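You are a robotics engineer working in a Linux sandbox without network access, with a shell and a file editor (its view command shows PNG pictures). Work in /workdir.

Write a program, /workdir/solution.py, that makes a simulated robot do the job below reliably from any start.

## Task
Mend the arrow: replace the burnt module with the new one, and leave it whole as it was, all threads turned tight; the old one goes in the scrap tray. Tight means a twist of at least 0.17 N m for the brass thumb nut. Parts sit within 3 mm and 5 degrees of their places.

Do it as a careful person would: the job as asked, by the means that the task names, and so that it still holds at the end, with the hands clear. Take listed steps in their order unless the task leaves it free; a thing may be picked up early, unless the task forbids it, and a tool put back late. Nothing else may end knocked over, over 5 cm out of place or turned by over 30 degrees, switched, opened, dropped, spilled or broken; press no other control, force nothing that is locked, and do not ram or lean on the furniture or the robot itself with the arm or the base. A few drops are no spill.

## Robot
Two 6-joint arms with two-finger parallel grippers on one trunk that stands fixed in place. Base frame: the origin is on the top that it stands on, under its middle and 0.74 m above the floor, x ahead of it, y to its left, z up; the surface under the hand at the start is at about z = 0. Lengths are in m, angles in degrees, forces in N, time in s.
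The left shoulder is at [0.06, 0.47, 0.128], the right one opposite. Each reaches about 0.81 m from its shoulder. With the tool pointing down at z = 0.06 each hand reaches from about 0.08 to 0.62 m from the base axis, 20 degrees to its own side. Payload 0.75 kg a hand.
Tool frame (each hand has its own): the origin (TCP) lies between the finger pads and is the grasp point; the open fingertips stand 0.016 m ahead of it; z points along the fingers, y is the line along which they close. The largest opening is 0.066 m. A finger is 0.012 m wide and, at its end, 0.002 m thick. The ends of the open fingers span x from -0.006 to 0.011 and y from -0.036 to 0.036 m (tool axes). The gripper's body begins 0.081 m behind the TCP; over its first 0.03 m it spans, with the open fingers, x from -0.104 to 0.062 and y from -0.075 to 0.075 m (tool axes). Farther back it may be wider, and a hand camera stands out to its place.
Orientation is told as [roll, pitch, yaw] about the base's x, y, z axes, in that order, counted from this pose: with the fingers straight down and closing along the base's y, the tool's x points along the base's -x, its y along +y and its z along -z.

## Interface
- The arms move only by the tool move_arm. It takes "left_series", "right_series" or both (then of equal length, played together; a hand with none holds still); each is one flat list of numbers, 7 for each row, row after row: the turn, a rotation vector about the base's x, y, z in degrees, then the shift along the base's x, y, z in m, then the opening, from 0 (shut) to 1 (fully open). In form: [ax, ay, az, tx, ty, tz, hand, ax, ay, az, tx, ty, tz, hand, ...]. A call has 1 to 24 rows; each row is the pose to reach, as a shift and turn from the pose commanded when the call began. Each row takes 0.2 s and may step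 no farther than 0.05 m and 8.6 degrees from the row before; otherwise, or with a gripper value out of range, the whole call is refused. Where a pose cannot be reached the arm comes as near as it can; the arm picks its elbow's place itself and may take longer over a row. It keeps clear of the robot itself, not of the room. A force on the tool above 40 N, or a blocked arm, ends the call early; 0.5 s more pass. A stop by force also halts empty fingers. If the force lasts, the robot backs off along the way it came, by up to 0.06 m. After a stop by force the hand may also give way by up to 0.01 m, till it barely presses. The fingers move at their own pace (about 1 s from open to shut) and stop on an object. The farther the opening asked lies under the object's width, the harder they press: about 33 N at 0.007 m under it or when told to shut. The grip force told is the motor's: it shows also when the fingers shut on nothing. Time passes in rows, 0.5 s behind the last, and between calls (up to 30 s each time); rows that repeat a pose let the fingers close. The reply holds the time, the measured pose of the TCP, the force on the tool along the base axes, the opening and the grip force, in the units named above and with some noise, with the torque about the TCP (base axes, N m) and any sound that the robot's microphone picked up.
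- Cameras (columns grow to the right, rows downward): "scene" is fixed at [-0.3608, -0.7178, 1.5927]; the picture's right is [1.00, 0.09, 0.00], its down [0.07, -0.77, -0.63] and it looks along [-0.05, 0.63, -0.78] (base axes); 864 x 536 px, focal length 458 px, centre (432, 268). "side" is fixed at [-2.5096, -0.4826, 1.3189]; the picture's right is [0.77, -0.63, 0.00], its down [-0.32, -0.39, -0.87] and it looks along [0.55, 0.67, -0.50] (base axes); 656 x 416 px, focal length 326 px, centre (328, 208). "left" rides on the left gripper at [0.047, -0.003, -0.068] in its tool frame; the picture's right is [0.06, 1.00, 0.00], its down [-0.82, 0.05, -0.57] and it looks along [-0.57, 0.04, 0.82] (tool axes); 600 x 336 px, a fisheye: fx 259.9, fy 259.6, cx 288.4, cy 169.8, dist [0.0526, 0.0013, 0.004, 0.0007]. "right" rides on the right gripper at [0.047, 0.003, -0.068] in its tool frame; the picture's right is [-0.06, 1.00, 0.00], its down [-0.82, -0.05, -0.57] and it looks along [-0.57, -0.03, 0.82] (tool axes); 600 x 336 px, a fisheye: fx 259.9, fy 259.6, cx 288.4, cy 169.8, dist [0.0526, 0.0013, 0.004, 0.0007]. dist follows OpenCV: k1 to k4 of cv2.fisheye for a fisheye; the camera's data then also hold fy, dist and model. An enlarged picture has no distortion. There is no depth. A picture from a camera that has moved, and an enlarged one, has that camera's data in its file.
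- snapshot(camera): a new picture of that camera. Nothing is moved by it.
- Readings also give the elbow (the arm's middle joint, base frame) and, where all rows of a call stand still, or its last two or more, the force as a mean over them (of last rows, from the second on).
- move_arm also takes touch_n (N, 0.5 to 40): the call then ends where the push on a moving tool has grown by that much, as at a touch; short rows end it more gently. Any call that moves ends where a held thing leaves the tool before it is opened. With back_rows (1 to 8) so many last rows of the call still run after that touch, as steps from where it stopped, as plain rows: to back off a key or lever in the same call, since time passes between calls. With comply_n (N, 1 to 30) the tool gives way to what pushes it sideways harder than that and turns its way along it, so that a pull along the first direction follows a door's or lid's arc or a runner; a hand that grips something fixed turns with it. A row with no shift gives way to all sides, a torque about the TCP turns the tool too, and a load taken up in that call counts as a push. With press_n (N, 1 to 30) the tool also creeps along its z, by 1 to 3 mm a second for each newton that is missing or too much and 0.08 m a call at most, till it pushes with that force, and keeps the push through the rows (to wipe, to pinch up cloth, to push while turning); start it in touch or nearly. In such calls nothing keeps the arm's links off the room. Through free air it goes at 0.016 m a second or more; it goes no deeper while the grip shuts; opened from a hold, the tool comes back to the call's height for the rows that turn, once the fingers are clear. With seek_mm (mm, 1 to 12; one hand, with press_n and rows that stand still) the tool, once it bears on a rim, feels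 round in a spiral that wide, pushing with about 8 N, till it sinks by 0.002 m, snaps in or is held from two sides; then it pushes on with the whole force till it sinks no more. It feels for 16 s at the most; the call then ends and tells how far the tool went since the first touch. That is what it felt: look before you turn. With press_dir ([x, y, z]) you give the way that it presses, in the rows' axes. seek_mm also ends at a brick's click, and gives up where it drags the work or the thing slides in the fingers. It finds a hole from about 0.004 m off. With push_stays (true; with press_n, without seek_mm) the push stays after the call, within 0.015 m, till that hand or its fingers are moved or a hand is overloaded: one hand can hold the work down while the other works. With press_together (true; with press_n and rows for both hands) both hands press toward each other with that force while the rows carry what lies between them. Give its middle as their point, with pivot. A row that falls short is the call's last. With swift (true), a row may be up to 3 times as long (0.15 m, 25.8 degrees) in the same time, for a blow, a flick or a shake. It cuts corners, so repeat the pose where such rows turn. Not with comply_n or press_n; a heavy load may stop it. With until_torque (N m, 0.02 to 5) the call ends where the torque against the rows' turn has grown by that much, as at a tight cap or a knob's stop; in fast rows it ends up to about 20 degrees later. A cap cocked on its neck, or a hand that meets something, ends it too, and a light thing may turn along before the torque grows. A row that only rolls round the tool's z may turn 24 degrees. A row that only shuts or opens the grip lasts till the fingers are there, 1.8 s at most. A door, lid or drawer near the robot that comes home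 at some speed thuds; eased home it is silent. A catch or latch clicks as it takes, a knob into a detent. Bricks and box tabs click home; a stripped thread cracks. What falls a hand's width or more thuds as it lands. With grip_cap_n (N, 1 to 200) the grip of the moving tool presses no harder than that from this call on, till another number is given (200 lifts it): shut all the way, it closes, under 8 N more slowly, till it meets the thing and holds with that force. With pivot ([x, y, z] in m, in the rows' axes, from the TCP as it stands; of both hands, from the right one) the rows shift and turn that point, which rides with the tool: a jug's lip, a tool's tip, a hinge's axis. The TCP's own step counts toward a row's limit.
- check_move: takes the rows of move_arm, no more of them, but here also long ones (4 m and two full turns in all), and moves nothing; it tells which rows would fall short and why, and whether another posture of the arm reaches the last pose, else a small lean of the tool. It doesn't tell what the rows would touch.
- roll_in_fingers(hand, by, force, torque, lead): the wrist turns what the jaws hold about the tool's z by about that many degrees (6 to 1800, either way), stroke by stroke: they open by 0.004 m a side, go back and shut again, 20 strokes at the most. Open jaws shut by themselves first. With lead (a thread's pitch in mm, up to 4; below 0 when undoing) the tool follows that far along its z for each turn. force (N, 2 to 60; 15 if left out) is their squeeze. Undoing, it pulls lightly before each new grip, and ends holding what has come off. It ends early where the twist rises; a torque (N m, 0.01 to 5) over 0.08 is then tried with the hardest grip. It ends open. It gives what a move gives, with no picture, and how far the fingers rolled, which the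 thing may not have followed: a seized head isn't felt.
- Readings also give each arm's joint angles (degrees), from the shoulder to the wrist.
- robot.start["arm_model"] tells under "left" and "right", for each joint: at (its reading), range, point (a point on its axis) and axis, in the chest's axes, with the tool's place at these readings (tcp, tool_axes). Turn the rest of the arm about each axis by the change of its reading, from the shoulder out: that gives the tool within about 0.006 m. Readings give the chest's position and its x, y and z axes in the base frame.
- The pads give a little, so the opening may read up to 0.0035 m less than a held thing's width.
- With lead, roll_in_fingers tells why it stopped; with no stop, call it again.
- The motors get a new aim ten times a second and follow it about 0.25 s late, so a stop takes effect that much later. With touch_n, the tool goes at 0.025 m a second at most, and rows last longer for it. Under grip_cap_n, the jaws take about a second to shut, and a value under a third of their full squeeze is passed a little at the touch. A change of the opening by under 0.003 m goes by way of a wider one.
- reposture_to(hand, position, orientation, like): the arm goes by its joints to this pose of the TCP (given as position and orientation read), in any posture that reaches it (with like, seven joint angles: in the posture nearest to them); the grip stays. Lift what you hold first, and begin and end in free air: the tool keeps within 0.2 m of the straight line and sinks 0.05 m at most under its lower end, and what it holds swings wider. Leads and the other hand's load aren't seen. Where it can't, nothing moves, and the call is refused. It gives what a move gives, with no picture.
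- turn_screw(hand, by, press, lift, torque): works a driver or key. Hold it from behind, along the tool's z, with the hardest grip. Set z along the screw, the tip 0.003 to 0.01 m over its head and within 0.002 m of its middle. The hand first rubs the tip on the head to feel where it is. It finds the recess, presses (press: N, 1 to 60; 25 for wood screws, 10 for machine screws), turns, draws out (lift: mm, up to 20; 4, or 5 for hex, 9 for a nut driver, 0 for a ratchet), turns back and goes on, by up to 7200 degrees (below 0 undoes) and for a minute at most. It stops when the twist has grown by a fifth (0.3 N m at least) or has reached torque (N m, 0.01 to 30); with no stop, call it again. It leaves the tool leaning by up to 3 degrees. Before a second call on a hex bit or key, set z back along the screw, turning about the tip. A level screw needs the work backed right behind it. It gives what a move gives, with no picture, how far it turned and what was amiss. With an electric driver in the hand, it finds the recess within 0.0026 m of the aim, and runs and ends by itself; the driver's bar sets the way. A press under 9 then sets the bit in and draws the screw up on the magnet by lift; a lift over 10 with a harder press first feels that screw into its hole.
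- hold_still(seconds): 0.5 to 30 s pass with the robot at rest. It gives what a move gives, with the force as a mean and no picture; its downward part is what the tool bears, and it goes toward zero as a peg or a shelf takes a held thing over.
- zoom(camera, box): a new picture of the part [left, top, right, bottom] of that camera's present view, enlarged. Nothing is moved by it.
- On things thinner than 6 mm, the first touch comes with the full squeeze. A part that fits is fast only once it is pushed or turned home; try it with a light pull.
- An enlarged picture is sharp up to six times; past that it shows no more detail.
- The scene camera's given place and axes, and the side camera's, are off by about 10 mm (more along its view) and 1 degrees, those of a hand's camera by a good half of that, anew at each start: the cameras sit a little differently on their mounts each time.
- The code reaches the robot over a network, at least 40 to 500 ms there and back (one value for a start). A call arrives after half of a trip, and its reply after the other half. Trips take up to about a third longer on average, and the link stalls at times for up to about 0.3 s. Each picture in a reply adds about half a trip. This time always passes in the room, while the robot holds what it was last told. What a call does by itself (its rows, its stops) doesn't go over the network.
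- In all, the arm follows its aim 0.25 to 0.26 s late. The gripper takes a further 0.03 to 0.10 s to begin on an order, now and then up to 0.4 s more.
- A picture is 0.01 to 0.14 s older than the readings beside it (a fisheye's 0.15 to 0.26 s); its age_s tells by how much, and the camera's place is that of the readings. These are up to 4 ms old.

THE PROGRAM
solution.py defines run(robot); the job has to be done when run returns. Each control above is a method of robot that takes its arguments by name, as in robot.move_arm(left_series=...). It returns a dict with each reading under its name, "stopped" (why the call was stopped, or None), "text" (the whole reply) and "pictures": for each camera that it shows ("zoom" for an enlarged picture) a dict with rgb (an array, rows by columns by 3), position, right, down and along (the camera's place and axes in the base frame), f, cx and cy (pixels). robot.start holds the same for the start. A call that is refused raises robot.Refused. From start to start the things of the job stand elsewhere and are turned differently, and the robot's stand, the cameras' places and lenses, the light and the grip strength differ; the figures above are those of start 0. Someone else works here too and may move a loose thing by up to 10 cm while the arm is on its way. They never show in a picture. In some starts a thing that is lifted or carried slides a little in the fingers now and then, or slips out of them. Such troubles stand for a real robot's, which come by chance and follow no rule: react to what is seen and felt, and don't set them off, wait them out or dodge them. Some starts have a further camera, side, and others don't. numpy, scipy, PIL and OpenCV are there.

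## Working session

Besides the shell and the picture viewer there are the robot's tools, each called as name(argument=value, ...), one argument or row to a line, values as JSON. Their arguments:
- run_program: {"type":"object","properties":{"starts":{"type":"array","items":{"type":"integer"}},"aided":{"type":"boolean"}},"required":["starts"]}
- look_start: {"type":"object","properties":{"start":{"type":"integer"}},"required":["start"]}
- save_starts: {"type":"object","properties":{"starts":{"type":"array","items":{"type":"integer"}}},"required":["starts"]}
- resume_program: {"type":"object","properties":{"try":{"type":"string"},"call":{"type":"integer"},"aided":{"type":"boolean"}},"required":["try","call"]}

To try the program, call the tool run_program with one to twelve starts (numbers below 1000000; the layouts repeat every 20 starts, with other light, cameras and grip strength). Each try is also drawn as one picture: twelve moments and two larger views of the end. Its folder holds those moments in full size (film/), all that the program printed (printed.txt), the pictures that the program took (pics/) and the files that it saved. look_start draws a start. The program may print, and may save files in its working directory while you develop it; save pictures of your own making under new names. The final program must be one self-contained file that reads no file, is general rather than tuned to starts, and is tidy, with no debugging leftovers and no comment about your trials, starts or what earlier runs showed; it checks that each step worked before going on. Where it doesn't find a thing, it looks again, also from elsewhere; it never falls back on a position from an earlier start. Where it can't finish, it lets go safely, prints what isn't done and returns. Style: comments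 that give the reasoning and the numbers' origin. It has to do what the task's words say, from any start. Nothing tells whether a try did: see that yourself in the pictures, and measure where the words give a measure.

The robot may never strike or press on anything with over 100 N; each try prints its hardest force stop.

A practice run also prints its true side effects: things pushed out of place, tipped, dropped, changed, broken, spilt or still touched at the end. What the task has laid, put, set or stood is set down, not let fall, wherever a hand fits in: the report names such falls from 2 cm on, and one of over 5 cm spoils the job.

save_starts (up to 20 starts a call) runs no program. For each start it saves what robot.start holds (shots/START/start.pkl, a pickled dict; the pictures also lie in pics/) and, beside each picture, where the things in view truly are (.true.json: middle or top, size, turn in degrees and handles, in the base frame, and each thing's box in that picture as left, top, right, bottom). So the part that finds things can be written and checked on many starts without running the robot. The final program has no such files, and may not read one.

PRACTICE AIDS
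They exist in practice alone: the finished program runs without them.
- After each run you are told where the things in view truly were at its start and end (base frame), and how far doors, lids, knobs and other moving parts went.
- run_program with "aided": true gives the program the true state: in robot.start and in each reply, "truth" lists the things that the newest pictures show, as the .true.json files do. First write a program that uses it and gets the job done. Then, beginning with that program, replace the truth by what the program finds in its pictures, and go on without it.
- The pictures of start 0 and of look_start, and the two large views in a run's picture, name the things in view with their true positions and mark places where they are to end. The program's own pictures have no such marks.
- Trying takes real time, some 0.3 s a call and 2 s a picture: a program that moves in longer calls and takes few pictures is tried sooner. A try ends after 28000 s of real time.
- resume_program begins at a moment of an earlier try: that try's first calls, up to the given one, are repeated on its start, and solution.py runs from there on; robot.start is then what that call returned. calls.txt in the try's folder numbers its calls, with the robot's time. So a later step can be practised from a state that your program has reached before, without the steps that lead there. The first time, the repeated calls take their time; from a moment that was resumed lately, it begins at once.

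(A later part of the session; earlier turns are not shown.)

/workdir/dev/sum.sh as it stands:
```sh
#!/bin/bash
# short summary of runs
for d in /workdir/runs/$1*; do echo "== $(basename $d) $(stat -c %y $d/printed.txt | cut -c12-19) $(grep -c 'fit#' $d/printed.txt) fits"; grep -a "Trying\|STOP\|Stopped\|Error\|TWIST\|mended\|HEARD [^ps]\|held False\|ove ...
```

run_program(
  starts=[115,103,106,109,119,100],
  aided=true,
)

```text
start 115: the program ran to its end; ended at 990 s after 512 calls; force stops 0; side effects: none; picture: runs/035_start115/film.png
truly, at the start (base frame, m): arrow sign board middle [0.153, 0.023, 0.024], turned -92.0 degrees; grey hood middle [0.151, -0.052, 0.026], turned -92.0 degrees; new module middle [0.369, 0.169, 0.01], turned -3.0 degrees; brass thumb nut middle [0.126, -0.052, 0.047], turned -92.0 degrees; scrap tray top [0.345, -0.115, 0.004], turned -90.0 degrees; scrap tray middle [0.345, -0.115, 0.012], turned -90.0 degrees; arrow sign leaflet middle [0.539, -0.041, 0.133], turned -89.0 degrees; blue neon vee middle [0.294, -0.315, 0.008], turned -86.0 degrees; orange neon curl middle [0.391, -0.34, 0.008], turned -98.0 degrees; long blue neon stroke middle [0.195, -0.315, 0.008], turned -93.0 degrees; yellow neon reel middle [0.545, 0.405, 0.018], turned -138.0 degrees; marked clear plate middle [0.27, -0.53, 0.005], turned -90.0 degrees
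truly, at the end (base frame, m): arrow sign board middle [0.147, 0.028, 0.024], turned -96.0 degrees; grey hood middle [0.139, -0.047, 0.026], turned -96.0 degrees; brass thumb nut middle [0.113, -0.044, 0.047], turned 59.0 degrees; burnt module middle [0.349, -0.113, 0.014], turned 28.0 degrees; scrap tray top [0.345, -0.115, 0.004], turned -90.0 degrees; marked clear plate middle [0.27, -0.53, 0.005], turned -90.0 degrees; blue neon vee middle [0.294, -0.315, 0.008], turned -86.0 degrees; long blue neon stroke middle [0.195, -0.315, 0.008], turned -93.0 degrees; orange neon curl middle [0.391, -0.34, 0.008], turned -98.0 degrees; cocktail sign leaflet middle [0.569, -0.53, 0.133], turned -90.0 degrees; orange neon arc middle [0.225, 0.714, 0.008], turned 180.0 degrees; yellow neon reel middle [0.545, 0.405, 0.018], turned -138.0 degrees; scrap tray middle [0.345, -0.115, 0.012], turned -90.0 degrees
lead -0.51 F [-1.3  0.1  8. ] T [-0.16 -0.02  0.29] op 0.023 
[486]   roll -10 -> (108.5,-49.6,60.0,y12.8,t1.0) J6 96.5 lead -1.23 F [-1.4 -8.3 11.4] T [ 0.29 -0.03  0.6 ] op 0.0224 
[491]   fit#180 sign 0.86/220 (149.9,23.3,0.3,y-97.5,t0.2) d=[ 0.29  0.11  0.29  0.24 -0.05  0.  ] s=0.2 
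[491]   fit#181 thumb nut 0.91/72 (115.1,-47.7,40.3,y-97.5,t0.3) d=[-0.23  0.29 -0.13 -0.05 -0.11 -0.  ] s=0.4 
[491]   off_seat thumb nut [-0.26 -0.27 -0.13  0.12 -0.03 -0.  ] 
[499]   settle [-0.01 -0.27 -0.84 -0.08 -0.11 -0.04] 
[500] GRIP thumb nut left 0.0239 (115.0,-49.1,60.3,y61.3,t0.2) 
[500]   nut height 0.31 board (149.9,23.3,0.3,y-97.5,t0.2) 
[501]   press left 5 -> (115.1,-49.1,60.3,y61.4,t0.2) F [-0.6  4.7  7.9] other [ 0.8  0.6 -0.5] 
[502]   roll -10 -> (114.8,-49.3,59.8,y52.1,t0.1) J6 135.6 lead -0.72 F [ 0.  -0.5 10.7] T [0.12 0.18 0.15] op 0.0238 
[503]   roll -10 -> (114.3,-49.6,59.4,y42.2,t0.2) J6 125.8 lead -0.92 F [-1.4 -3.8 10.6] T [0.03 0.08 0.4 ] op 0.0234 
[504]   roll -10 -> (112.9,-50.2,59.3,y32.0,t0.4) J6 115.7 lead -0.74 F [-0.4 -8.4 11.5] T [0.12 0.21 0.29] op 0.0236 
[505]   roll -10 -> (110.7,-50.4,59.3,y21.9,t0.4) J6 105.7 lead -0.81 F [-1.8  0.8  7.4] T [-0.11  0.13  0.32] op 0.0228 
[506]   roll -10 -> (108.5,-50.1,59.3,y12.4,t0.3) J6 96.4 lead -1.49 F [-1.9 -1.6  8.6] T [-0.14  0.05  0.7 ] op 0.0224 
[506] TWIST 0.57 <10s>
[510]   fit#182 sign 0.85/205 (150.2,22.2,0.4,y-97.5,t0.1) d=[ 0.32 -1.1   0.4   0.01  0.06 -0.05] s=0.3 
[510]   fit#183 thumb nut 0.88/70 (115.6,-48.6,39.6,y-97.5,t1.1) d=[-0.08  0.34 -0.81 -0.49  0.89  0.02] s=0.8 
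[510]   off_seat thumb nut [-0.33 -0.12 -0.81 -0.82 -0.61  0.02] 
[510] CHECKPOINT 6 fit_nut [('arrow sig', [0.147, 0.028, 0.024], -96.0, 0), ('grey hood', [0.139, -0.047, 0.026], -96.0, 0), ('brass thu', [0.113, -0.044, 0.047], 59.0, 0), ('burnt mod', [0.349, -0.113, 0.014], 28.0, 0), ('marked cl', [0.27, -0.53, 0.005], -90.0, 0), ('scrap tra', [0.345, -0.115, 0.012], -90.0, 0)]
[510] ===== clear_hands
[512] travel left (260.0,446.3,220.0,y0.0,t0.0) miss [-0.37  0.6   6.18 -0.28 -1.25  0.22] q [  6. -31. 120.  -3.  94.   6.] sag [ 0.14 -1.    0.37 -0.16 -1.32  0.34] 
[512] CHECKPOINT 7 clear_hands [('arrow sig', [0.147, 0.028, 0.024], -96.0, 0), ('grey hood', [0.139, -0.047, 0.026], -96.0, 0), ('brass thu', [0.113, -0.044, 0.047], 59.0, 0), ('burnt mod', [0.349, -0.113, 0.014], 28.0, 0), ('marked cl', [0.27, -0.53, 0.005], -90.0, 0), ('scrap tra', [0.345, -0.115, 0.012], -90.0, 0)]
The arrow is mended.

start 103: the program ran to its end; ended at 886 s after 444 calls; force stops 0; side effects: none; picture: runs/035_start103/film.png
truly, at the start (base frame, m): arrow sign board middle [0.318, 0.133, 0.024], turned -135.0 degrees; grey hood middle [0.266, 0.079, 0.026], turned -135.0 degrees; new module middle [0.174, -0.166, 0.01], turned -113.0 degrees; brass thumb nut middle [0.248, 0.097, 0.047], turned -135.0 degrees; scrap tray top [0.345, -0.115, 0.004], turned -90.0 degrees; scrap tray middle [0.345, -0.115, 0.012], turned -90.0 degrees; blue neon vee middle [0.294, -0.315, 0.008], turned -86.0 degrees; orange neon curl middle [0.391, -0.34, 0.008], turned -98.0 degrees; arrow sign leaflet middle [0.567, 0.018, 0.133], turned -91.0 degrees; long blue neon stroke middle [0.195, -0.315, 0.008], turned -93.0 degrees; yellow neon reel middle [0.545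, 0.405, 0.018], turned -138.0 degrees
truly, at the end (base frame, m): arrow sign board middle [0.314, 0.137, 0.024], turned -138.0 degrees; grey hood middle [0.259, 0.086, 0.026], turned -138.0 degrees; brass thumb nut middle [0.242, 0.105, 0.047], turned -42.0 degrees; burnt module middle [0.342, -0.115, 0.014], turned 66.0 degrees; scrap tray top [0.345, -0.115, 0.004], turned -90.0 degrees; marked clear plate middle [0.27, -0.53, 0.005], turned -90.0 degrees; blue neon vee middle [0.294, -0.315, 0.008], turned -86.0 degrees; long blue neon stroke middle [0.195, -0.315, 0.008], turned -93.0 degrees; orange neon curl middle [0.391, -0.34, 0.008], turned -98.0 degrees; cocktail sign leaflet middle [0.569, -0.53, 0.133], turned -90.0 degrees; orange neon arc middle [0.225, 0.714, 0.008], turned 180.0 degrees; yellow neon reel middle [0.545, 0.405, 0.018], turned -138.0 degrees; scrap tray middle [0.345, -0.115, 0.012], turned -90.0 degrees; orange neon reel middle [0.575, 0.69, 0.018], turned -138.0 degrees
 J6 -45.3 lead -0.51 F [ 0.5 -2.7  9.7] T [-0.02 -0.06  0.21] op 0.0236 
[429]   fit#138 sign 0.97/191 (315.4,136.1,0.9,y-137.6,t0.3) d=[-1.02  2.96  0.85 -0.23  0.21 -1.83] s=0.2 
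[429]   fit#139 thumb nut 0.91/72 (243.0,104.4,40.8,y-137.6,t0.3) d=[-0.22  0.17 -0.87 -0.05 -0.08  0.  ] s=0.4 
[429]   off_seat thumb nut [ 0.05 -0.28 -0.87  0.09  0.03  0.  ] 
[432]   settle [-0.37  0.53 -0.72  0.11 -0.08 -0.02] 
[433] GRIP thumb nut left 0.024 (243.4,104.3,61.1,y79.3,t0.4) 
[433]   nut height -0.49 board (315.4,136.1,0.9,y-137.6,t0.3) 
[434]   press left 5 -> (243.4,104.4,61.2,y79.3,t0.5) F [-1.6  0.5 12.5] other [ 0.8  0.  -0.1] 
[435]   roll -10 -> (243.5,104.4,60.3,y70.1,t0.6) J6 135.3 lead -0.55 F [-2.4  3.7  8.7] T [-0.19 -0.01  0.19] op 0.0237 
[436]   roll -10 -> (243.5,103.7,59.5,y60.9,t0.7) J6 126.0 lead -1.30 F [-2.1  2.1  8.5] T [-0.14  0.09  0.61] op 0.0236 
[437]   roll -10 -> (242.0,102.4,59.6,y50.8,t1.0) J6 115.9 lead -1.16 F [ 0.2 -3.1 11.3] T [0.11 0.28 0.51] op 0.0239 
[438]   roll -10 -> (240.0,101.5,59.5,y40.1,t1.1) J6 105.5 lead -0.75 F [-0.3 -5.1 11.5] T [0.17 0.2  0.39] op 0.0232 
[439]   roll -10 -> (237.8,101.1,59.5,y30.3,t1.0) J6 96.0 lead -1.26 F [-3.1 -1.8  9.6] T [-0.01  0.2   0.42] op 0.0227 
[439] TWIST 0.50 <5s>
[443]   fit#140 sign 0.97/293 (315.8,136.3,0.9,y-137.5,t0.0) d=[ 0.41  0.17  0.94 -0.04 -0.02  0.19] s=0.2 
[443]   fit#141 thumb nut 0.85/67 (243.5,104.1,40.3,y-137.5,t0.5) d=[-0.1   0.09 -0.63 -0.3   0.45 -0.03] s=1.0 
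[443]   off_seat thumb nut [ 0.01 -0.14 -0.63 -0.08 -0.54 -0.02] 
[443] CHECKPOINT 6 fit_nut [('arrow sig', [0.314, 0.137, 0.024], -138.0, 0), ('grey hood', [0.259, 0.086, 0.026], -138.0, 0), ('new modul', [0.268, 0.075, 0.022], -138.0, 0), ('brass thu', [0.242, 0.105, 0.047], -42.0, 0), ('burnt mod', [0.342, -0.115, 0.014], 66.0, 0), ('marked cl', [0.27, -0.53, 0.005], -90.0, 0), ('scrap tra', [0.345, -0.115, 0.012], -90.0, 0)]
[443] ===== clear_hands
[444] travel left (260.0,446.4,220.0,y0.0,t0.0) miss [ 0.33  0.84  5.72  0.01 -0.9   0.44] q [  9. -29. 118.  -6.  92.   9.] sag [-0.22  0.44 -0.05  0.13 -1.3  -0.02] 
[444] CHECKPOINT 7 clear_hands [('arrow sig', [0.314, 0.137, 0.024], -138.0, 0), ('grey hood', [0.259, 0.086, 0.026], -138.0, 0), ('new modul', [0.268, 0.075, 0.022], -138.0, 0), ('brass thu', [0.242, 0.105, 0.047], -42.0, 0), ('burnt mod', [0.342, -0.115, 0.014], 66.0, 0), ('marked cl', [0.27, -0.53, 0.005], -90.0, 0), ('scrap tra', [0.345, -0.115, 0.012], -90.0, 0)]
The arrow is mended.

start 106: the program ran to its end; ended at 908 s after 492 calls; force stops 0; side effects: none; picture: runs/035_start106/film.png
truly, at the start (base frame, m): arrow sign board middle [0.358, 0.123, 0.024], turned -82.0 degrees; grey hood middle [0.369, 0.048, 0.026], turned -82.0 degrees; new module middle [0.284, -0.113, 0.01], turned 69.0 degrees; brass thumb nut middle [0.344, 0.045, 0.047], turned -82.0 degrees; scrap tray top [0.395, -0.115, 0.004], turned -90.0 degrees; scrap tray middle [0.395, -0.115, 0.012], turned -90.0 degrees; arrow sign leaflet middle [0.59, 0.039, 0.133], turned -93.0 degrees; blue neon vee middle [0.345, -0.315, 0.008], turned -86.0 degrees; long blue neon stroke middle [0.245, -0.315, 0.008], turned -93.0 degrees; orange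 neon curl middle [0.442, -0.34, 0.008], turned -98.0 degrees; yellow neon reel middle [0.595, 0.405, 0.018], turned -138.0 degrees
truly, at the end (base frame, m): arrow sign board middle [0.354, 0.123, 0.024], turned -84.0 degrees; grey hood middle [0.363, 0.049, 0.026], turned -84.0 degrees; new module middle [0.378, 0.051, 0.022], turned -84.0 degrees; brass thumb nut middle [0.338, 0.046, 0.047], turned -146.0 degrees; burnt module middle [0.396, -0.114, 0.014], turned 65.0 degrees; scrap tray top [0.395, -0.114, 0.004], turned -90.0 degrees; marked clear plate middle [0.32, -0.53, 0.005], turned -90.0 degrees; long blue neon stroke middle [0.245, -0.315, 0.008], turned -93.0 degrees; blue neon vee middle [0.345, -0.315, 0.008], turned -86.0 degrees; orange neon curl middle [0.442, -0.34, 0.008], turned -98.0 degrees; orange neon arc middle [0.275, 0.715, 0.008], turned -180.0 degrees; cocktail sign leaflet middle [0.619, -0.53, 0.133], turned -90.0 degrees; yellow neon reel middle [0.595, 0.405, 0.018], turned -138.0 degrees; scrap tray middle [0.395, -0.114, 0.012], turned -90.0 degrees
8.5,y-103.6,t1.1) J6 -44.1 lead -1.19 F [-0.6 -1.   6.7] T [-0.07 -0.23  0.54] op 0.0237 
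[479]   fit#146 sign 0.89/256 (345.7,124.0,0.2,y-83.3,t0.2) d=[-1.38  0.56  0.22 -0.19  0.08 -0.63] s=0.1 
[479]   fit#147 thumb nut 0.89/70 (329.8,46.7,40.4,y-83.3,t0.2) d=[ 0.14  0.   -0.46  0.02  0.04 -0.  ] s=0.4 
[479]   off_seat thumb nut [ 0.01  0.14 -0.46 -0.03  0.02 -0.  ] 
[480]   settle [-0.63 -0.16 -0.71  0.03  0.47  0.33] 
[481] GRIP thumb nut left 0.0237 (329.7,46.5,60.9,y84.9,t0.5) 
[481]   nut height -0.13 board (345.7,124.0,0.2,y-83.3,t0.2) 
[482]   press left 5 -> (329.1,47.0,60.7,y84.8,t0.3) F [ 2.2 -4.2 10.6] other [0.  0.4 0.3] 
[483]   roll -10 -> (329.0,46.3,60.2,y75.8,t0.6) J6 135.6 lead -0.90 F [ 1.9 -4.8  9.9] T [ 0.21 -0.04  0.46] op 0.0237 
[484]   roll -10 -> (328.2,44.9,60.1,y65.6,t0.8) J6 125.6 lead -0.87 F [ 3.3 -6.3  9.5] T [0.14 0.16 0.41] op 0.0239 
[485]   roll -10 -> (326.4,43.6,60.0,y55.1,t0.9) J6 115.3 lead -0.55 F [-1.5 -2.3  6. ] T [-0.04 -0.07  0.31] op 0.0231 
[486]   roll -10 -> (324.5,42.8,59.8,y45.2,t1.0) J6 105.5 lead -0.80 F [-2.  -3.1  6.5] T [-0.11 -0.19  0.46] op 0.0226 
[487]   roll -10 -> (322.2,42.5,59.8,y34.6,t0.9) J6 95.1 lead -0.40 F [-1.4 -3.2  8. ] T [ 0.06 -0.04  0.19] op 0.0211 
[487] TWIST 0.41 <8s>
[491]   fit#148 sign 0.98/245 (345.4,125.0,1.1,y-83.4,t0.3) d=[-0.26  1.    1.06  0.09  0.24 -0.13] s=0.3 
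[491]   fit#149 thumb nut 0.89/71 (329.2,47.5,40.4,y-83.3,t0.4) d=[-0.12 -0.05 -0.65 -0.11  0.17  0.12] s=0.8 
[491]   off_seat thumb nut [ 0.03 -0.13 -0.65 -0.18 -0.09  0.12] 
[491] CHECKPOINT 6 fit_nut [('arrow sig', [0.354, 0.123, 0.024], -84.0, 0), ('grey hood', [0.363, 0.049, 0.026], -84.0, 0), ('new modul', [0.378, 0.051, 0.022], -84.0, 0), ('brass thu', [0.338, 0.046, 0.047], -146.0, 0), ('burnt mod', [0.396, -0.114, 0.014], 65.0, 0), ('scrap tra', [0.395, -0.114, 0.012], -90.0, 0), ('marked cl', [0.32, -0.53, 0.005], -90.0, 0)]
[491] ===== clear_hands
[492] travel left (260.0,446.4,220.0,y0.0,t0.0) miss [ 0.74 -1.52  7.38 -0.14 -1.98  0.01] q [  6. -31. 119.   3.  88.  10.] sag [-0.49 -0.18  1.21  0.17 -1.33 -0.42] 
[492] CHECKPOINT 7 clear_hands [('arrow sig', [0.354, 0.123, 0.024], -84.0, 0), ('grey hood', [0.363, 0.049, 0.026], -84.0, 0), ('new modul', [0.378, 0.051, 0.022], -84.0, 0), ('brass thu', [0.338, 0.046, 0.047], -146.0, 0), ('burnt mod', [0.396, -0.114, 0.014], 65.0, 0), ('marked cl', [0.32, -0.53, 0.005], -90.0, 0), ('scrap tra', [0.395, -0.114, 0.012], -90.0, 0)]
The arrow is mended.

start 109: the program ran to its end; ended at 947 s after 504 calls; force stops 0; side effects: none; picture: runs/035_start109/film.png
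truly, at the start (base frame, m): arrow sign board middle [0.188, 0.09, 0.024], turned -84.0 degrees; grey hood middle [0.196, 0.015, 0.026], turned -84.0 degrees; new module middle [0.286, -0.115, 0.01], turned -53.0 degrees; brass thumb nut middle [0.171, 0.012, 0.047], turned -84.0 degrees; scrap tray top [0.395, -0.065, 0.004], turned -90.0 degrees; scrap tray middle [0.395, -0.065, 0.012], turned -90.0 degrees; long blue neon stroke middle [0.245, -0.265, 0.008], turned -93.0 degrees; arrow sign leaflet middle [0.557, 0.114, 0.133], turned -88.0 degrees; blue neon vee middle [0.344, -0.265, 0.008], turned -86.0 degrees; orange neon curl middle [0.441, -0.29, 0.008], turned -98.0 degrees; marked clear plate middle [0.32, -0.48, 0.005], turned -90.0 degrees
truly, at the end (base frame, m): arrow sign board middle [0.181, 0.092, 0.024], turned -87.0 degrees; grey hood middle [0.185, 0.017, 0.026], turned -87.0 degrees; new module middle [0.2, 0.018, 0.022], turned -87.0 degrees; brass thumb nut middle [0.16, 0.015, 0.047], turned 100.0 degrees; burnt module middle [0.396, -0.066, 0.014], turned 77.0 degrees; scrap tray top [0.395, -0.065, 0.004], turned -90.0 degrees; marked clear plate middle [0.32, -0.48, 0.005], turned -90.0 degrees; long blue neon stroke middle [0.245, -0.265, 0.008], turned -93.0 degrees; blue neon vee middle [0.344, -0.265, 0.008], turned -86.0 degrees; orange neon curl middle [0.441, -0.29, 0.008], turned -98.0 degrees; gel glue bottle middle [0.435, -0.675, 0.061], turned -90.0 degrees; orange neon arc middle [0.275, 0.764, 0.008], turned 180.0 degrees; cocktail sign leaflet middle [0.619, -0.48, 0.133], turned -90.0 degrees; yellow neon reel middle [0.595, 0.455, 0.018], turned -138.0 degrees
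-0.19  0.21] op 0.0235 
[483]   roll -10 -> (164.1,20.4,62.6,y-122.2,t1.3) J6 -44.1 lead -0.87 F [-1.2  8.4  7.6] T [-0.08 -0.15  0.37] op 0.0233 
[488]   fit#199 sign 0.85/199 (181.3,92.3,-0.3,y-86.7,t0.2) d=[-1.43 -0.3  -0.26 -0.14  0.11 -1.41] s=0.2 
[488]   fit#200 thumb nut 0.79/65 (161.0,15.8,40.1,y-86.7,t0.2) d=[ 0.24 -0.29 -0.19  0.16  0.07 -0.  ] s=0.4 
[488]   off_seat thumb nut [ 0.31  0.22 -0.19 -0.06  0.17  0.  ] 
[492]   settle [ 0.15  0.56  1.05 -0.14 -0.04 -0.01] 
[493] GRIP thumb nut left 0.024 (160.9,16.9,63.1,y65.7,t0.1) 
[493]   nut height 0.18 board (181.3,92.3,-0.3,y-86.7,t0.2) 
[494]   press left 5 -> (160.9,16.6,62.9,y65.7,t0.2) F [ 0.1  0.  10.8] other [ 0.3  0.2 -0.1] 
[495]   roll -10 -> (160.5,16.1,62.1,y56.3,t0.2) J6 135.5 lead -0.59 F [-0.8  2.2  8.5] T [ 0.01 -0.02  0.34] op 0.0235 
[496]   roll -10 -> (159.7,14.9,62.2,y46.8,t0.5) J6 125.9 lead -0.96 F [-2.1  3.6  4.5] T [-0.26 -0.04  0.49] op 0.0238 
[497]   roll -10 -> (157.9,14.0,62.2,y36.2,t0.5) J6 115.6 lead -0.68 F [-0.7  1.8  7.6] T [-0.01  0.13  0.22] op 0.0235 
[498]   roll -10 -> (155.9,13.6,62.3,y26.6,t0.7) J6 106.1 lead -1.19 F [-2.2 -0.5  5.4] T [-0.05  0.12  0.38] op 0.0233 
[499]   roll -10 -> (153.3,13.9,62.0,y15.7,t0.6) J6 95.5 lead -0.56 F [-0.9 -5.8 11.5] T [0.29 0.12 0.23] op 0.0216 
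[499] TWIST 0.33 <7s>
[503]   fit#201 sign 0.83/211 (181.1,92.5,0.6,y-86.7,t0.2) d=[-0.22  0.15  0.65 -0.11  0.2  -0.02] s=0.3 
[503]   fit#202 thumb nut 0.86/69 (160.6,16.0,39.8,y-86.7,t1.0) d=[-0.   -0.25 -1.1  -0.33  0.71  0.01] s=0.9 
[503]   off_seat thumb nut [ 0.25 -0.01 -1.1  -0.73 -0.29  0.01] 
[503] CHECKPOINT 6 fit_nut [('arrow sig', [0.181, 0.092, 0.024], -87.0, 0), ('grey hood', [0.185, 0.017, 0.026], -87.0, 0), ('new modul', [0.2, 0.018, 0.022], -87.0, 0), ('brass thu', [0.16, 0.015, 0.047], 100.0, 0), ('burnt mod', [0.396, -0.066, 0.014], 77.0, 0), ('marked cl', [0.32, -0.48, 0.005], -90.0, 0), ('scrap tra', [0.395, -0.065, 0.012], -90.0, 0)]
[503] ===== clear_hands
[504] travel left (260.0,446.4,220.0,y0.0,t0.0) miss [ 1.81 -0.64  7.37 -0.65 -1.25 -0.47] q [  6. -31. 119.   2.  90.   8.] sag [ 0.43 -0.02  0.59 -0.29 -1.38  0.74] 
[504] CHECKPOINT 7 clear_hands [('arrow sig', [0.181, 0.092, 0.024], -87.0, 0), ('grey hood', [0.185, 0.017, 0.026], -87.0, 0), ('new modul', [0.2, 0.018, 0.022], -87.0, 0), ('brass thu', [0.16, 0.015, 0.047], 100.0, 0), ('burnt mod', [0.396, -0.066, 0.014], 77.0, 0), ('marked cl', [0.32, -0.48, 0.005], -90.0, 0)]
The arrow is mended.

start 119: the program ran to its end; ended at 949 s after 526 calls; force stops 0; side effects: none; picture: runs/035_start119/film.png
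truly, at the start (base frame, m): arrow sign board middle [0.192, 0.071, 0.024], turned -106.0 degrees; grey hood middle [0.171, -0.001, 0.026], turned -106.0 degrees; new module middle [0.337, 0.062, 0.01], turned 46.0 degrees; brass thumb nut middle [0.147, 0.006, 0.047], turned -106.0 degrees; scrap tray top [0.395, -0.065, 0.004], turned -90.0 degrees; scrap tray middle [0.395, -0.065, 0.012], turned -90.0 degrees; blue neon vee middle [0.345, -0.265, 0.008], turned -86.0 degrees; long blue neon stroke middle [0.245, -0.265, 0.008], turned -93.0 degrees; orange neon curl middle [0.442, -0.29, 0.008], turned -98.0 degrees; arrow sign leaflet middle [0.586, 0.083, 0.133], turned -83.0 degrees; marked clear plate middle [0.32, -0.48, 0.005], turned -90.0 degrees
truly, at the end (base frame, m): arrow sign board middle [0.187, 0.076, 0.024], turned -110.0 degrees; grey hood middle [0.162, 0.006, 0.026], turned -110.0 degrees; new module middle [0.175, 0.001, 0.022], turned -110.0 degrees; brass thumb nut middle [0.138, 0.014, 0.047], turned 0.0 degrees; burnt module middle [0.396, -0.067, 0.014], turned -127.0 degrees; scrap tray top [0.395, -0.065, 0.004], turned -90.0 degrees; marked clear plate middle [0.32, -0.48, 0.005], turned -90.0 degrees; long blue neon stroke middle [0.245, -0.265, 0.008], turned -93.0 degrees; blue neon vee middle [0.345, -0.265, 0.008], turned -86.0 degrees; orange neon curl middle [0.442, -0.29, 0.008], turned -98.0 degrees; cocktail sign leaflet middle [0.619, -0.48, 0.133], turned -90.0 degrees; orange neon arc middle [0.275, 0.765, 0.008], turned -180.0 degrees; yellow neon reel middle [0.595, 0.455, 0.018], turned -138.0 degrees
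op 0.0232 
[508]   roll -10 -> (130.6,13.1,57.8,y-52.9,t0.8) J6 26.0 lead -1.00 F [-2.1  3.4  7.8] T [-0.02 -0.18  0.49] op 0.0236 
[513]   fit#160 sign 0.84/258 (181.1,74.1,0.9,y-110.5,t0.1) d=[-0.26  0.83  0.88 -0.08 -0.02 -0.38] s=0.1 
[513]   fit#161 thumb nut 0.94/74 (131.3,12.6,40.5,y-110.5,t0.1) d=[-0.04 -0.03 -0.26  0.08 -0.05  0.  ] s=0.4 
[513]   off_seat thumb nut [ 0.04 -0.03 -0.26  0.02  0.09  0.  ] 
[514]   settle [ 0.06  0.14 -0.94  0.01  0.23 -0.01] 
[515] GRIP thumb nut left 0.0239 (131.7,13.1,60.8,y65.2,t0.2) 
[515]   nut height -0.46 board (181.1,74.1,0.9,y-110.5,t0.1) 
[516]   press left 5 -> (131.7,13.2,60.7,y65.2,t0.2) F [-0.7 -1.3  8.5] other [0.4 0.5 0.1] 
[517]   roll -10 -> (132.3,13.8,60.3,y55.5,t0.2) J6 134.7 lead -0.31 F [ 0.1 -1.2  8.5] T [ 0.01 -0.03  0.24] op 0.0239 
[518]   roll -10 -> (132.7,13.9,59.7,y45.7,t0.2) J6 124.9 lead -0.45 F [-0.7  1.6  7.6] T [-0.07 -0.09  0.3 ] op 0.0236 
[519]   roll -10 -> (133.6,14.2,59.4,y36.2,t0.3) J6 115.2 lead -0.81 F [-0.2 -3.2  8.2] T [0.07 0.19 0.35] op 0.0239 
[520]   roll -10 -> (134.5,14.1,58.9,y26.2,t0.2) J6 105.2 lead -0.76 F [ 1.3 -4.4  6.9] T [ 0.03 -0.04  0.29] op 0.0239 
[521]   roll -10 -> (135.2,13.9,58.2,y16.0,t0.1) J6 94.9 lead -0.51 F [ 1.4 -7.4  5.5] T [ 0.13 -0.01  0.25] op 0.0236 
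[521] TWIST 0.39 <10s>
[525]   fit#162 sign 0.90/208 (181.4,74.2,1.1,y-110.6,t0.0) d=[ 0.37  0.1   1.06  0.03 -0.01 -0.13] s=0.3 
[525]   fit#163 thumb nut 0.91/74 (131.3,12.7,40.2,y-110.6,t0.9) d=[-0.28 -0.1  -0.85  0.33  0.78  0.03] s=0.8 
[525]   off_seat thumb nut [ 0.19 -0.23 -0.85 -0.85  0.03  0.03] 
[525] CHECKPOINT 6 fit_nut [('arrow sig', [0.187, 0.076, 0.024], -110.0, 0), ('grey hood', [0.162, 0.006, 0.026], -110.0, 0), ('new modul', [0.175, 0.001, 0.022], -110.0, 0), ('brass thu', [0.138, 0.014, 0.047], 0.0, 0), ('burnt mod', [0.396, -0.067, 0.014], -127.0, 0), ('marked cl', [0.32, -0.48, 0.005], -90.0, 0), ('scrap tra', [0.395, -0.065, 0.012], -90.0, 0)]
[525] ===== clear_hands
[526] travel left (260.0,446.6,220.0,y0.0,t0.0) miss [ 1.28  1.27  3.84  0.21 -0.47 -0.03] q [  6. -29. 119.  -2.  91.   5.] sag [ 0.08 -0.4  -0.07  0.03 -1.39  0.2 ] 
[526] CHECKPOINT 7 clear_hands [('arrow sig', [0.187, 0.076, 0.024], -110.0, 0), ('grey hood', [0.162, 0.006, 0.026], -110.0, 0), ('new modul', [0.175, 0.001, 0.022], -110.0, 0), ('brass thu', [0.138, 0.014, 0.047], 0.0, 0), ('burnt mod', [0.396, -0.067, 0.014], -127.0, 0), ('marked cl', [0.32, -0.48, 0.005], -90.0, 0)]
The arrow is mended.

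start 100: the program ran to its end; ended at 1118 s after 474 calls; force stops 0; side effects: none; picture: runs/035_start100/film.png
truly, at the start (base frame, m): arrow sign board middle [0.179, 0.191, 0.024], turned -132.0 degrees; grey hood middle [0.129, 0.135, 0.026], turned -132.0 degrees; new module middle [0.17, -0.061, 0.01], turned 155.0 degrees; brass thumb nut middle [0.11, 0.152, 0.047], turned -132.0 degrees; scrap tray top [0.339, -0.049, 0.004], turned 135.0 degrees; cocktail sign leaflet middle [0.569, -0.53, 0.133], turned -90.0 degrees; orange neon curl middle [0.391, -0.34, 0.008], turned -98.0 degrees; marked clear plate middle [0.27, -0.53, 0.005], turned -90.0 degrees; blue neon vee middle [0.294, -0.315, 0.008], turned -86.0 degrees; gel glue bottle middle [0.385, -0.725, 0.061], turned -90.0 degrees; long blue neon stroke middle [0.195, -0.315, 0.008], turned -93.0 degrees; yellow neon reel middle [0.545, 0.405, 0.018], turned -138.0 degrees; orange neon arc middle [0.225, 0.714, 0.008], turned 180.0 degrees; orange neon reel middle [0.575, 0.69, 0.018], turned -138.0 degrees
truly, at the end (base frame, m): arrow sign board middle [0.176, 0.19, 0.024], turned -133.0 degrees; grey hood middle [0.125, 0.135, 0.026], turned -133.0 degrees; brass thumb nut middle [0.106, 0.152, 0.047], turned -155.0 degrees; burnt module middle [0.338, -0.051, 0.014], turned -93.0 degrees; scrap tray top [0.339, -0.049, 0.004], turned 135.0 degrees; marked clear plate middle [0.27, -0.53, 0.005], turned -90.0 degrees; blue neon vee middle [0.294, -0.315, 0.008], turned -86.0 degrees; long blue neon stroke middle [0.195, -0.315, 0.008], turned -93.0 degrees; orange neon curl middle [0.391, -0.34, 0.008], turned -98.0 degrees; orange neon arc middle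 [0.225, 0.714, 0.008], turned 180.0 degrees; cocktail sign leaflet middle [0.569, -0.53, 0.133], turned -90.0 degrees; gel glue bottle middle [0.385, -0.725, 0.061], turned -90.0 degrees; yellow neon reel middle [0.545, 0.405, 0.018], turned -138.0 degrees; orange neon reel middle [0.575, 0.69, 0.018], turned -138.0 degrees
 -0.06  0.49] op 0.0236 
[460]   fit#179 sign 0.89/238 (172.0,189.4,0.1,y-133.1,t0.3) d=[ 0.28 -0.45  0.1   0.05  0.27 -0.08] s=0.2 
[460]   fit#180 thumb nut 0.94/76 (102.6,151.7,40.5,y-133.1,t0.2) d=[-0.09  0.07 -0.6  -0.   -0.07 -0.  ] s=0.4 
[460]   off_seat thumb nut [ 0.01 -0.11 -0.6   0.05  0.05 -0.  ] 
[462]   settle [ 0.13 -0.3   0.11 -0.38 -0.62  0.01] 
[463] GRIP thumb nut left 0.0238 (102.3,152.1,61.2,y63.2,t0.4) 
[463]   nut height 0.09 board (172.0,189.4,0.1,y-133.1,t0.3) 
[464]   press left 5 -> (102.3,152.1,61.2,y63.2,t0.4) F [ 1.3 -0.5  9.9] other [-0.9 -0.4 -0.5] 
[465]   roll -10 -> (102.3,152.2,60.2,y54.0,t0.4) J6 137.0 lead -0.91 F [-1.2  1.7  8.6] T [-0.1  -0.03  0.28] op 0.024 
[466]   roll -10 -> (102.2,152.4,59.3,y44.0,t0.3) J6 127.0 lead -0.87 F [-0.7 -1.1  7. ] T [-0.01  0.01  0.16] op 0.0235 
[467]   roll -10 -> (101.8,152.1,59.0,y35.2,t0.2) J6 118.1 lead -2.00 F [0.  1.5 6.1] T [-0.19  0.05  0.61] op 0.0236 
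[468]   roll -10 -> (99.7,151.1,59.0,y24.3,t0.2) J6 107.6 lead -1.46 F [-0.5 -0.8  5.8] T [0.02 0.14 0.25] op 0.0238 
[469]   roll -10 -> (97.8,151.4,58.8,y14.2,t0.0) J6 97.6 lead -1.46 F [-3.  -3.8  8.8] T [-0.09  0.01  0.37] op 0.0233 
[469] TWIST 0.48 <6s>
[473]   fit#181 sign 0.95/264 (172.3,190.5,0.8,y-132.9,t0.5) d=[ 0.33  1.12  0.78  0.44 -0.17  0.16] s=0.2 
[473]   fit#182 thumb nut 0.89/71 (103.0,152.6,40.0,y-132.9,t0.5) d=[ 0.17  0.29 -0.24 -0.22  0.67  0.01] s=0.8 
[473]   off_seat thumb nut [-0.33 -0.08 -0.24 -0.34 -0.61  0.01] 
[473] CHECKPOINT 6 fit_nut [('arrow sig', [0.176, 0.19, 0.024], -133.0, 0), ('grey hood', [0.125, 0.135, 0.026], -133.0, 0), ('new modul', [0.136, 0.124, 0.022], -133.0, 0), ('brass thu', [0.106, 0.152, 0.047], -155.0, 0), ('burnt mod', [0.338, -0.051, 0.014], -93.0, 0), ('marked cl', [0.27, -0.53, 0.005], -90.0, 0), ('scrap tra', [0.339, -0.049, 0.012], 135.0, 0), ('gel glue ', [0.385, -0.725, 0.061], -90.0, 0)]
[473] ===== clear_hands
[474] travel left (260.0,446.5,220.0,y0.0,t0.0) miss [ 1.1  -0.31  0.1   0.03  0.08  0.31] q [  6. -30. 119.   1.  90.   7.] sag [-0.04 -0.01 -0.47  0.13 -0.65 -0.09] 
[474] CHECKPOINT 7 clear_hands [('arrow sig', [0.176, 0.19, 0.024], -133.0, 0), ('grey hood', [0.125, 0.135, 0.026], -133.0, 0), ('new modul', [0.136, 0.124, 0.022], -133.0, 0), ('brass thu', [0.106, 0.152, 0.047], -155.0, 0), ('burnt mod', [0.338, -0.051, 0.014], -93.0, 0), ('marked cl', [0.27, -0.53, 0.005], -90.0, 0), ('gel glue ', [0.385, -0.725, 0.061], -90.0, 0)]
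The arrow is mended.
```

```bash
cd /workdir/dev; ./sum.sh 035
```

```text
== 035_start100 18:10:21 146 fits
[51]0 [173]1 [200]2 
   [226]   held False [  7.26  -0.21 -21.06] tilt 29.2 
[238]3 
   Trying again: the new module was moved.
[307]4 [335]5 
   [469] TWIST 0.48 <6s>
[473]6 [474]7 
   The arrow is mended.
== 035_start103 18:06:57 137 fits
[53]0 [178]1 [197]2 
   [224]   held False [  7.96   0.11 -21.35] tilt 29.9 
[238]3 [274]4 [308]5 
   [439] TWIST 0.50 <5s>
[443]6 [444]7 
   The arrow is mended.
== 035_start106 18:07:48 135 fits
[51]0 [172]1 [197]2 [259]3 [302]4 [342]5 
   [487] TWIST 0.41 <8s>
[491]6 [492]7 
   The arrow is mended.
== 035_start109 18:07:54 173 fits
[56]0 [181]1 [202]2 
   [229]   held False [  8.74   0.07 -22.  ] tilt 30.1 
[244]3 [316]4 [342]5 
   [499] TWIST 0.33 <7s>
[503]6 [504]7 
   The arrow is mended.
== 035_start115 18:09:36 156 fits
[56]0 [196]1 [215]2 
   [250]   held False [ -6.32   0.16 -26.35] tilt 20.5 
[263]3 [312]4 [339]5 
   [506] TWIST 0.57 <10s>
[510]6 [512]7 
   The arrow is mended.
== 035_start119 18:09:03 152 fits
[56]0 [218]1 [237]2 
   [266]   held False [ -6.87   0.01 -25.48] tilt 20.0 
[278]3 [305]4 [337]5 
   [521] TWIST 0.39 <10s>
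[525]6 [526]7 
   The arrow is mended.
```

```bash
cd /workdir/runs; for d in 035*; do echo "== $d"; sed -n '/===== fit_nut/,$p' $d/printed.txt | grep "roll \|nut height\|press left" | awk '/nut height/{printf "\n h=%s:",$4} /press/{printf " P"} /roll/{match($0,/T \[[^]]*\]/); s=substr($0,RSTART+3,RLENGTH-4); n=split(s,a," "); printf " %s%s",($3==-10?"":"("$3")"),a[n]}' | tail -5; echo; done; sed -n '/===== fit_module/,/CHECKPOINT 4/p' 035_start100/printed.txt | grep -v "settle" | cut -c1-170 | head -70
```

```text
== 035_start100
 h=3.03: (-290)0.12
 h=2.11: (-290)0.13
 h=1.36: (-237)0.1 0.12 0.11 0.13 0.12 0.13
 h=0.69: 0.13 0.1 0.13 0.15 0.08 0.09 0.12 0.14 0.09 0.11 0.11 0.14 0.2 0.29 P 0.3 0.26 0.39 0.49
 h=0.09: P 0.28 0.16 0.61 0.25 0.37
== 035_start103
 h=2.96: (-290)0.15
 h=2.29: (-290)0.1
 h=1.17: (-170)0.1 0.13 0.11 0.13 0.12 0.1 0.1 0.16 0.14 0.13 0.16 0.18
 h=0.38: 0.08 0.11 0.1 0.1 0.1 0.09 0.09 0.13 0.15 0.05 0.19 0.14 0.15 0.2 0.22 P 0.39 0.5 0.41 0.21
 h=-0.49: P 0.19 0.61 0.51 0.39 0.42
== 035_start106
 h=2.74: (-290)0.11
 h=1.86: (-290)0.13
 h=1.00: (-106)0.13 0.12 0.13 0.14 0.14 0.14 0.13 0.17 0.16 0.13 0.13 0.13 0.17 0.15 0.11 0.09 0.12 0.14 0.1
 h=0.33: 0.17 0.12 0.11 0.12 0.13 0.1 0.12 0.1 0.09 0.09 0.12 0.1 0.15 0.21 0.32 P 0.43 0.27 0.19 0.54
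 h=-0.13: P 0.46 0.41 0.31 0.46 0.19
== 035_start109
 h=3.22: (-290)0.14
 h=2.27: (-290)0.2
 h=1.27: (-206)0.13 0.11 0.13 0.13 0.16 0.12 0.17 0.14 0.09
 h=0.37: 0.14 0.09 0.15 0.15 0.15 0.12 0.13 0.09 0.12 0.11 0.16 0.14 0.13 0.19 0.3 P 0.42 0.41 0.21 0.37
 h=0.18: P 0.34 0.49 0.22 0.38 0.23
== 035_start115
 h=2.61: (-240)0.12
 h=1.95: (-240)0.11
 h=1.14: (-158)0.14 0.1 0.12 0.09 0.14 0.14 0.14 0.13 0.26
 h=0.45: 0.3 P 0.46 0.28 0.29 0.6
 h=0.31: P 0.15 0.4 0.29 0.32 0.7
== 035_start119
 h=1.68: (-210)0.1
 h=1.05: (-125)0.15 0.13 0.11 0.11 0.13 0.09 0.1 0.14 0.16
 h=0.41: 0.09 0.14 0.17 0.14 0.09 0.14 0.14 0.11 0.14 0.08 0.1 0.18 0.15 0.13 0.11 0.07 0.13 0.1 0.12 0.14 0.13
 h=-0.20: 0.08 0.07 0.1 0.13 0.08 0.13 0.19 0.39 P 0.35 0.25 0.44 0.49
 h=-0.46: P 0.24 0.3 0.35 0.29 0.25
[238] ===== fit_module
[239] travel left (164.0,-60.6,110.0,y177.1,t0.0) miss [ 0.3  -1.45  5.82 -0.37 -0.18 -0.13] q [  78.   41.   49.    1.   89. -104.] sag [-0.08 -1.43  0.92 -0.02 -1.38  0
[240]   fit#87 new module 1.00/70 (163.6,-61.3,-0.3,y155.5,t0.1) d=[-0.49 -0.69 -0.35 -0.05 -0.04  0.04] s=0.9 
[240] FOUND new module (163.6,-61.3,-0.3,y155.5,t0.1) back 0.414 
[240] plan new module 1 places -> left (-0.0,0.0,24.0,y90.0,t0.1) 
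[241] travel left (163.6,-61.3,54.7,y-114.5,t0.0) miss [-0.27  1.34  0.44 -0.39 -0.05  0.14] q [ 78.  42.  59.   1.  78. -35.] sag [-0.07 -0.72 -0.29 -0.02 -0.49  0.07] 
Trying again: the new module was moved.
[243] RECOVER [('arrow sig', [0.178, 0.192, 0.024], -133.0, 0), ('grey hood', [0.245, 0.039, 0.014], -134.0, 0), ('new modul', [0.073, -0.055, 0.01], 160.0, 0), ('brass t
[244] travel left (163.6,-61.3,110.0,y-114.3,t0.0) miss [-0.6  -0.46 -0.29 -0.35  0.02  0.11] q [ 78.  41.  51.   1.  88. -35.] sag [-0.11 -1.2  -0.72  0.02 -0.13 -0.07] 
[245]   fit#95 new module 0.48/29 (85.0,-49.4,22.6,y159.9,t87.9) d=[ 4.24  1.49 -0.42  2.85 13.97  0.15] s=5.0 
[247] travel left (150.5,5.9,187.9,y121.1,t20.0) miss [ 0.86 -0.85  6.66 -0.34 -0.17 -0.06] q [  78.    9.   87.    1.   63. -161.] sag [-0.05 -1.02  0.23  0.08 -0.83  0.
[248]   fit#98 new module 1.00/70 (66.4,-55.4,0.3,y159.7,t0.0) d=[ 0.43  0.56  0.32 -0.01  0.04 -0.35] s=1.5 
[251] travel left (260.0,446.5,220.0,y0.0,t0.0) miss [-1.19 -0.28  0.98 -0.07 -0.31  0.01] q [  6. -30. 120.   1.  90.   7.] sag [-0.14 -0.57  0.12  0.05 -0.85 -0.05] 
[252] travel right (65.8,-93.1,103.4,y0.9,t20.0) miss [ 0.03 -5.08 -4.01 -0.66  0.01  0.18] q [ 87.  -4. 122.   4.  44.  88.] sag [ 0.29 -0.55 -0.08 -0.1  -1.37  0.03] 
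[253]   fit#103 new module 0.96/71 (73.7,-56.2,-1.4,y159.3,t0.1) d=[-0.31 -0.23 -1.36 -0.12  0.08 -0.71] s=1.0 
[253] FOUND new module (73.7,-56.2,-1.4,y159.3,t0.1) back 0.414 <9s>
[253] plan new module 1 places -> None 
[253] plan new module 80 places -> right (-4.5,0.0,23.4,y-179.9,t30.0) 
[254] travel right (77.9,-57.8,51.6,y-20.7,t30.0) miss [ 2.06  1.75  0.45  0.13 -0.85 -0.87] q [ 72.  17. 108.  39.  59.  75.] sag [ 0.14 -0.31 -0.06  0.58 -0.6  -1.13] 
[255]   fit#105 new module 1.00/70 (72.4,-57.4,-0.5,y159.6,t0.0) d=[-1.27 -1.2  -0.53 -0.02  0.01  0.29] s=0.5 
[257]   fit#106 new module 1.00/70 (72.6,-57.5,-0.7,y159.6,t0.0) d=[ 0.15 -0.07 -0.69  0.   -0.02 -0.02] s=0.4 
[260]   fit#107 new module 1.00/70 (72.7,-57.0,0.1,y159.6,t0.0) d=[ 0.16  0.5   0.07  0.02 -0.02  0.06] s=0.3 
[264] GRIP new module right 0.0449 (77.1,-57.7,24.9,y-20.0,t30.1) 
[266]   fit#108 new module 0.96/46 (72.2,-57.4,19.5,y159.6,t0.3) d=[-0.55  0.22  0.15  0.1   0.04 -0.11] s=0.6 
[266]   held True [  8.16  -1.24 -23.81] tilt 30.1 
[267] travel right (162.8,-44.1,54.7,y-65.3,t30.1) miss [ 0.37 -0.53  0.37 -0.25 -0.2   0.48] q [ 65.  12. 115.  40.  39. 106.] sag [ 0.26 -0.27 -0.26  0.91 -0.93 -0.95] 
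[268]   fit#109 new module 0.96/45 (160.4,-40.5,30.5,y114.8,t0.3) d=[-0.01  0.12  0.15  0.08 -0.08  0.06] s=0.6 
[268]   held True [  7.98  -1.2  -23.74] tilt 30.0 
[270]   set_down 8.6 -> (163.5,-40.9,24.6,y-65.4,t30.7) F [-0.1 -4.6  8.9] load (160.7,-36.4,0.1,y114.2,t0.7) 
[274]   fit#110 new module 1.00/70 (161.2,-35.9,0.0,y114.0,t0.0) d=[ 0.5   0.14  0.03  0.01 -0.02 -0.05] s=0.5 
[275] travel right (260.0,-446.5,220.0,y0.0,t0.0) miss [4.32 6.39 1.67 0.88 0.23 0.96] q [  6. -29. 119.   4.  92.   6.] sag [-0.45 -0.25  0.39  0.03 -1.1  -1.12] 
[276] travel left (161.2,-35.9,110.0,y0.4,t0.0) miss [-1.83  1.99 -6.85  0.88  0.38 -0.76] q [78. 35. 63.  2. 83. 79.] sag [-0.03 -1.16  0.03 -0.13 -1.01  0.44] 
[277]   fit#111 new module 1.00/70 (157.0,-34.6,-0.0,y113.9,t0.1) d=[-4.28  1.31 -0.02  0.05  0.09 -0.04] s=0.8 
[277] FOUND new module (157.0,-34.6,-0.0,y113.9,t0.1) back 0.414 
[277] plan new module 1 places -> left (0.0,0.0,24.0,y90.0,t0.1) 
[279] travel left (157.0,-34.6,55.0,y-156.1,t0.0) miss [ 0.28 -1.33  4.01 -0.5  -0.25  0.36] q [ 78.  36.  69.   1.  74. -76.] sag [-0.09 -0.81  0.21  0.03 -1.   -0.  ] 
[280]   fit#112 new module 0.99/71 (156.0,-35.4,0.3,y114.0,t0.0) d=[-0.97 -0.8   0.31 -0.03  0.03  0.09] s=0.5 
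[282]   fit#113 new module 1.00/72 (156.4,-35.4,0.5,y113.7,t0.0) d=[ 0.43 -0.01  0.48 -0.02  0.01 -0.27] s=0.4 
[284]   fit#114 new module 0.95/69 (156.5,-35.2,0.9,y113.7,t0.0) d=[ 0.05  0.19  0.89  0.03 -0.03 -0.02] s=0.3 
[285] GRIP new module left 0.0228 (156.1,-34.4,21.4,y-156.3,t0.2) 
[287]   fit#115 new module 0.76/37 (155.3,-32.6,14.3,y113.8,t1.2) d=[-0.08  0.62 -0.26  0.36 -0.81  0.03] s=0.5 
[287]   fit#116 new module 0.90/44 (155.2,-32.4,14.3,y114.6,t0.9) d=[-0.16  0.77 -0.31 -0.15 -0.98  0.78] s=0.4 
[287]   held True [ -0.16   0.18 -20.79] tilt 1.0 
[289] travel left (133.4,127.2,53.6,y-44.0,t1.3) miss [ 0.73 -0.72  6.88 -0.77 -0.11 -0.46] q [ 77.   6. 116.   2.  55.  33.] sag [ 0.13 -0.22 -0.24 -0.04 -0.89  0.22] 
[290]   fit#117 new module 0.90/44 (134.2,126.1,39.9,y-133.7,t1.6) d=[ 0.04  0.04  0.23 -0.35 -0.42 -0.08] s=0.4 
[290]   held True [ -0.16   0.23 -20.56] tilt 0.7 
[290]   fit#118 sign 0.93/95 (173.6,192.3,1.1,y-133.2,t0.3) d=[-0.11  0.41  1.11  0.21 -0.18 -0.14] s=0.3 
[290]   over_seat [ 0.02  1.67 27.2   1.4  -1.   -0.4 ] 
[292]   fit#119 new module 0.92/46 (132.5,127.2,31.5,y-133.8,t0.2) d=[-0.08 -0.12 -0.15 -0.06  0.07 -0.23] s=0.4 
[292]   held True [ -0.13   0.09 -20.71] tilt 0.6 
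[292]   fit#120 sign 0.91/86 (173.4,192.4,0.9,y-133.3,t0.2) d=[-0.12  0.18  0.86  0.21 -0.12 -0.04] s=0.4 
[292]   over_seat [ 0.42 -0.07 19.   -0.05 -0.04 -0.48] 
[293]   fit#121 new module 0.96/48 (132.5,127.2,31.6,y-133.9,t0.2) d=[-0.04 -0.04  0.01 -0.02  0.12 -0.09] s=0.4 
[293]   held True [ -0.13   0.04 -20.7 ] tilt 0.6 
[293]   fit#122 sign 0.93/87 (173.5,192.6,0.9,y-133.3,t0.3) d=[ 0.03  0.18  0.95  0.21 -0.14 -0.03] s=0.3 
[293]   over_seat [ 0.58  0.07 18.95 -0.13 -0.15 -0.54] 
[298]   fit#123 new module 0.98/49 (133.2,127.9,21.1,y-133.3,t0.7) d=[-0.04 -0.02  0.03 -0.36 -0.2  -0.06] s=0.3 
[298]   held True [ -0.15  -0.   -20.67] tilt 0.4 
[298]   fit#124 sign 0.95/60 (173.5,192.2,1.0,y-133.3,t0.2) d=[ 0.02 -0.42  1.04  0.16 -0.14  0.02] s=0.4 
[298]   over_seat [-0.74 -0.24  8.37  0.34  0.44 -0.03] 
[299]   set_down 8.4 -> (133.1,127.1,33.9,y-43.8,t0.4) F [ 1.9  0.7 12.6] load (133.2,127.1,13.2,y-133.4,t0.7) 
[300]   press left 8 -> (133.1,127.1,33.9,y-43.7,t0.2) F [ 0.7  0.3 10.8] other [-1.4  1.   0.3] 
[301]   press left 14 -> (133.1,127.1,33.9,y-43.7,t0.2) F [-0.9  0.6 19.8] other [ 0.   0.1 -0.6] 
[302]   press left 20 -> (133.0,127.1,33.8,y-43.7,t0.2) F [-0.1  0.2 26.6] other [-0.3  0.3 -0.7] 
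[303]   fit#125 new module 0.92/46 (133.5,126.7,12.8,y-133.3,t0.8) d=[ 0.45 -0.46 -0.33 -0.18 -0.19 -0.04] s=0.4 
[303]   held True [  0.5   -0.02 -21.  ] tilt 0.6 
[303]   fit#126 sign 0.99/66 (173.4,192.1,0.8,y-133.3,t0.3) d=[-0.05 -0.04  0.85 -0.05 -0.28 -0.03] s=0.8 
[303]   over_seat [-0.04  0.88  0.08  0.45  0.27  0.03] 
[307]   fit#127 sign 0.92/137 (173.5,192.8,0.7,y-133.3,t0.3) d=[ 0.16  0.68  0.73 -0.15 -0.3   0.02] s=0.2 
[307]   fit#128 new module 0.99/70 (134.0,127.4,11.7,y-133.1,t1.0) d=[ 1.03 -0.5  -0.98 -0.39 -0.52  0.18] s=0.5 
```

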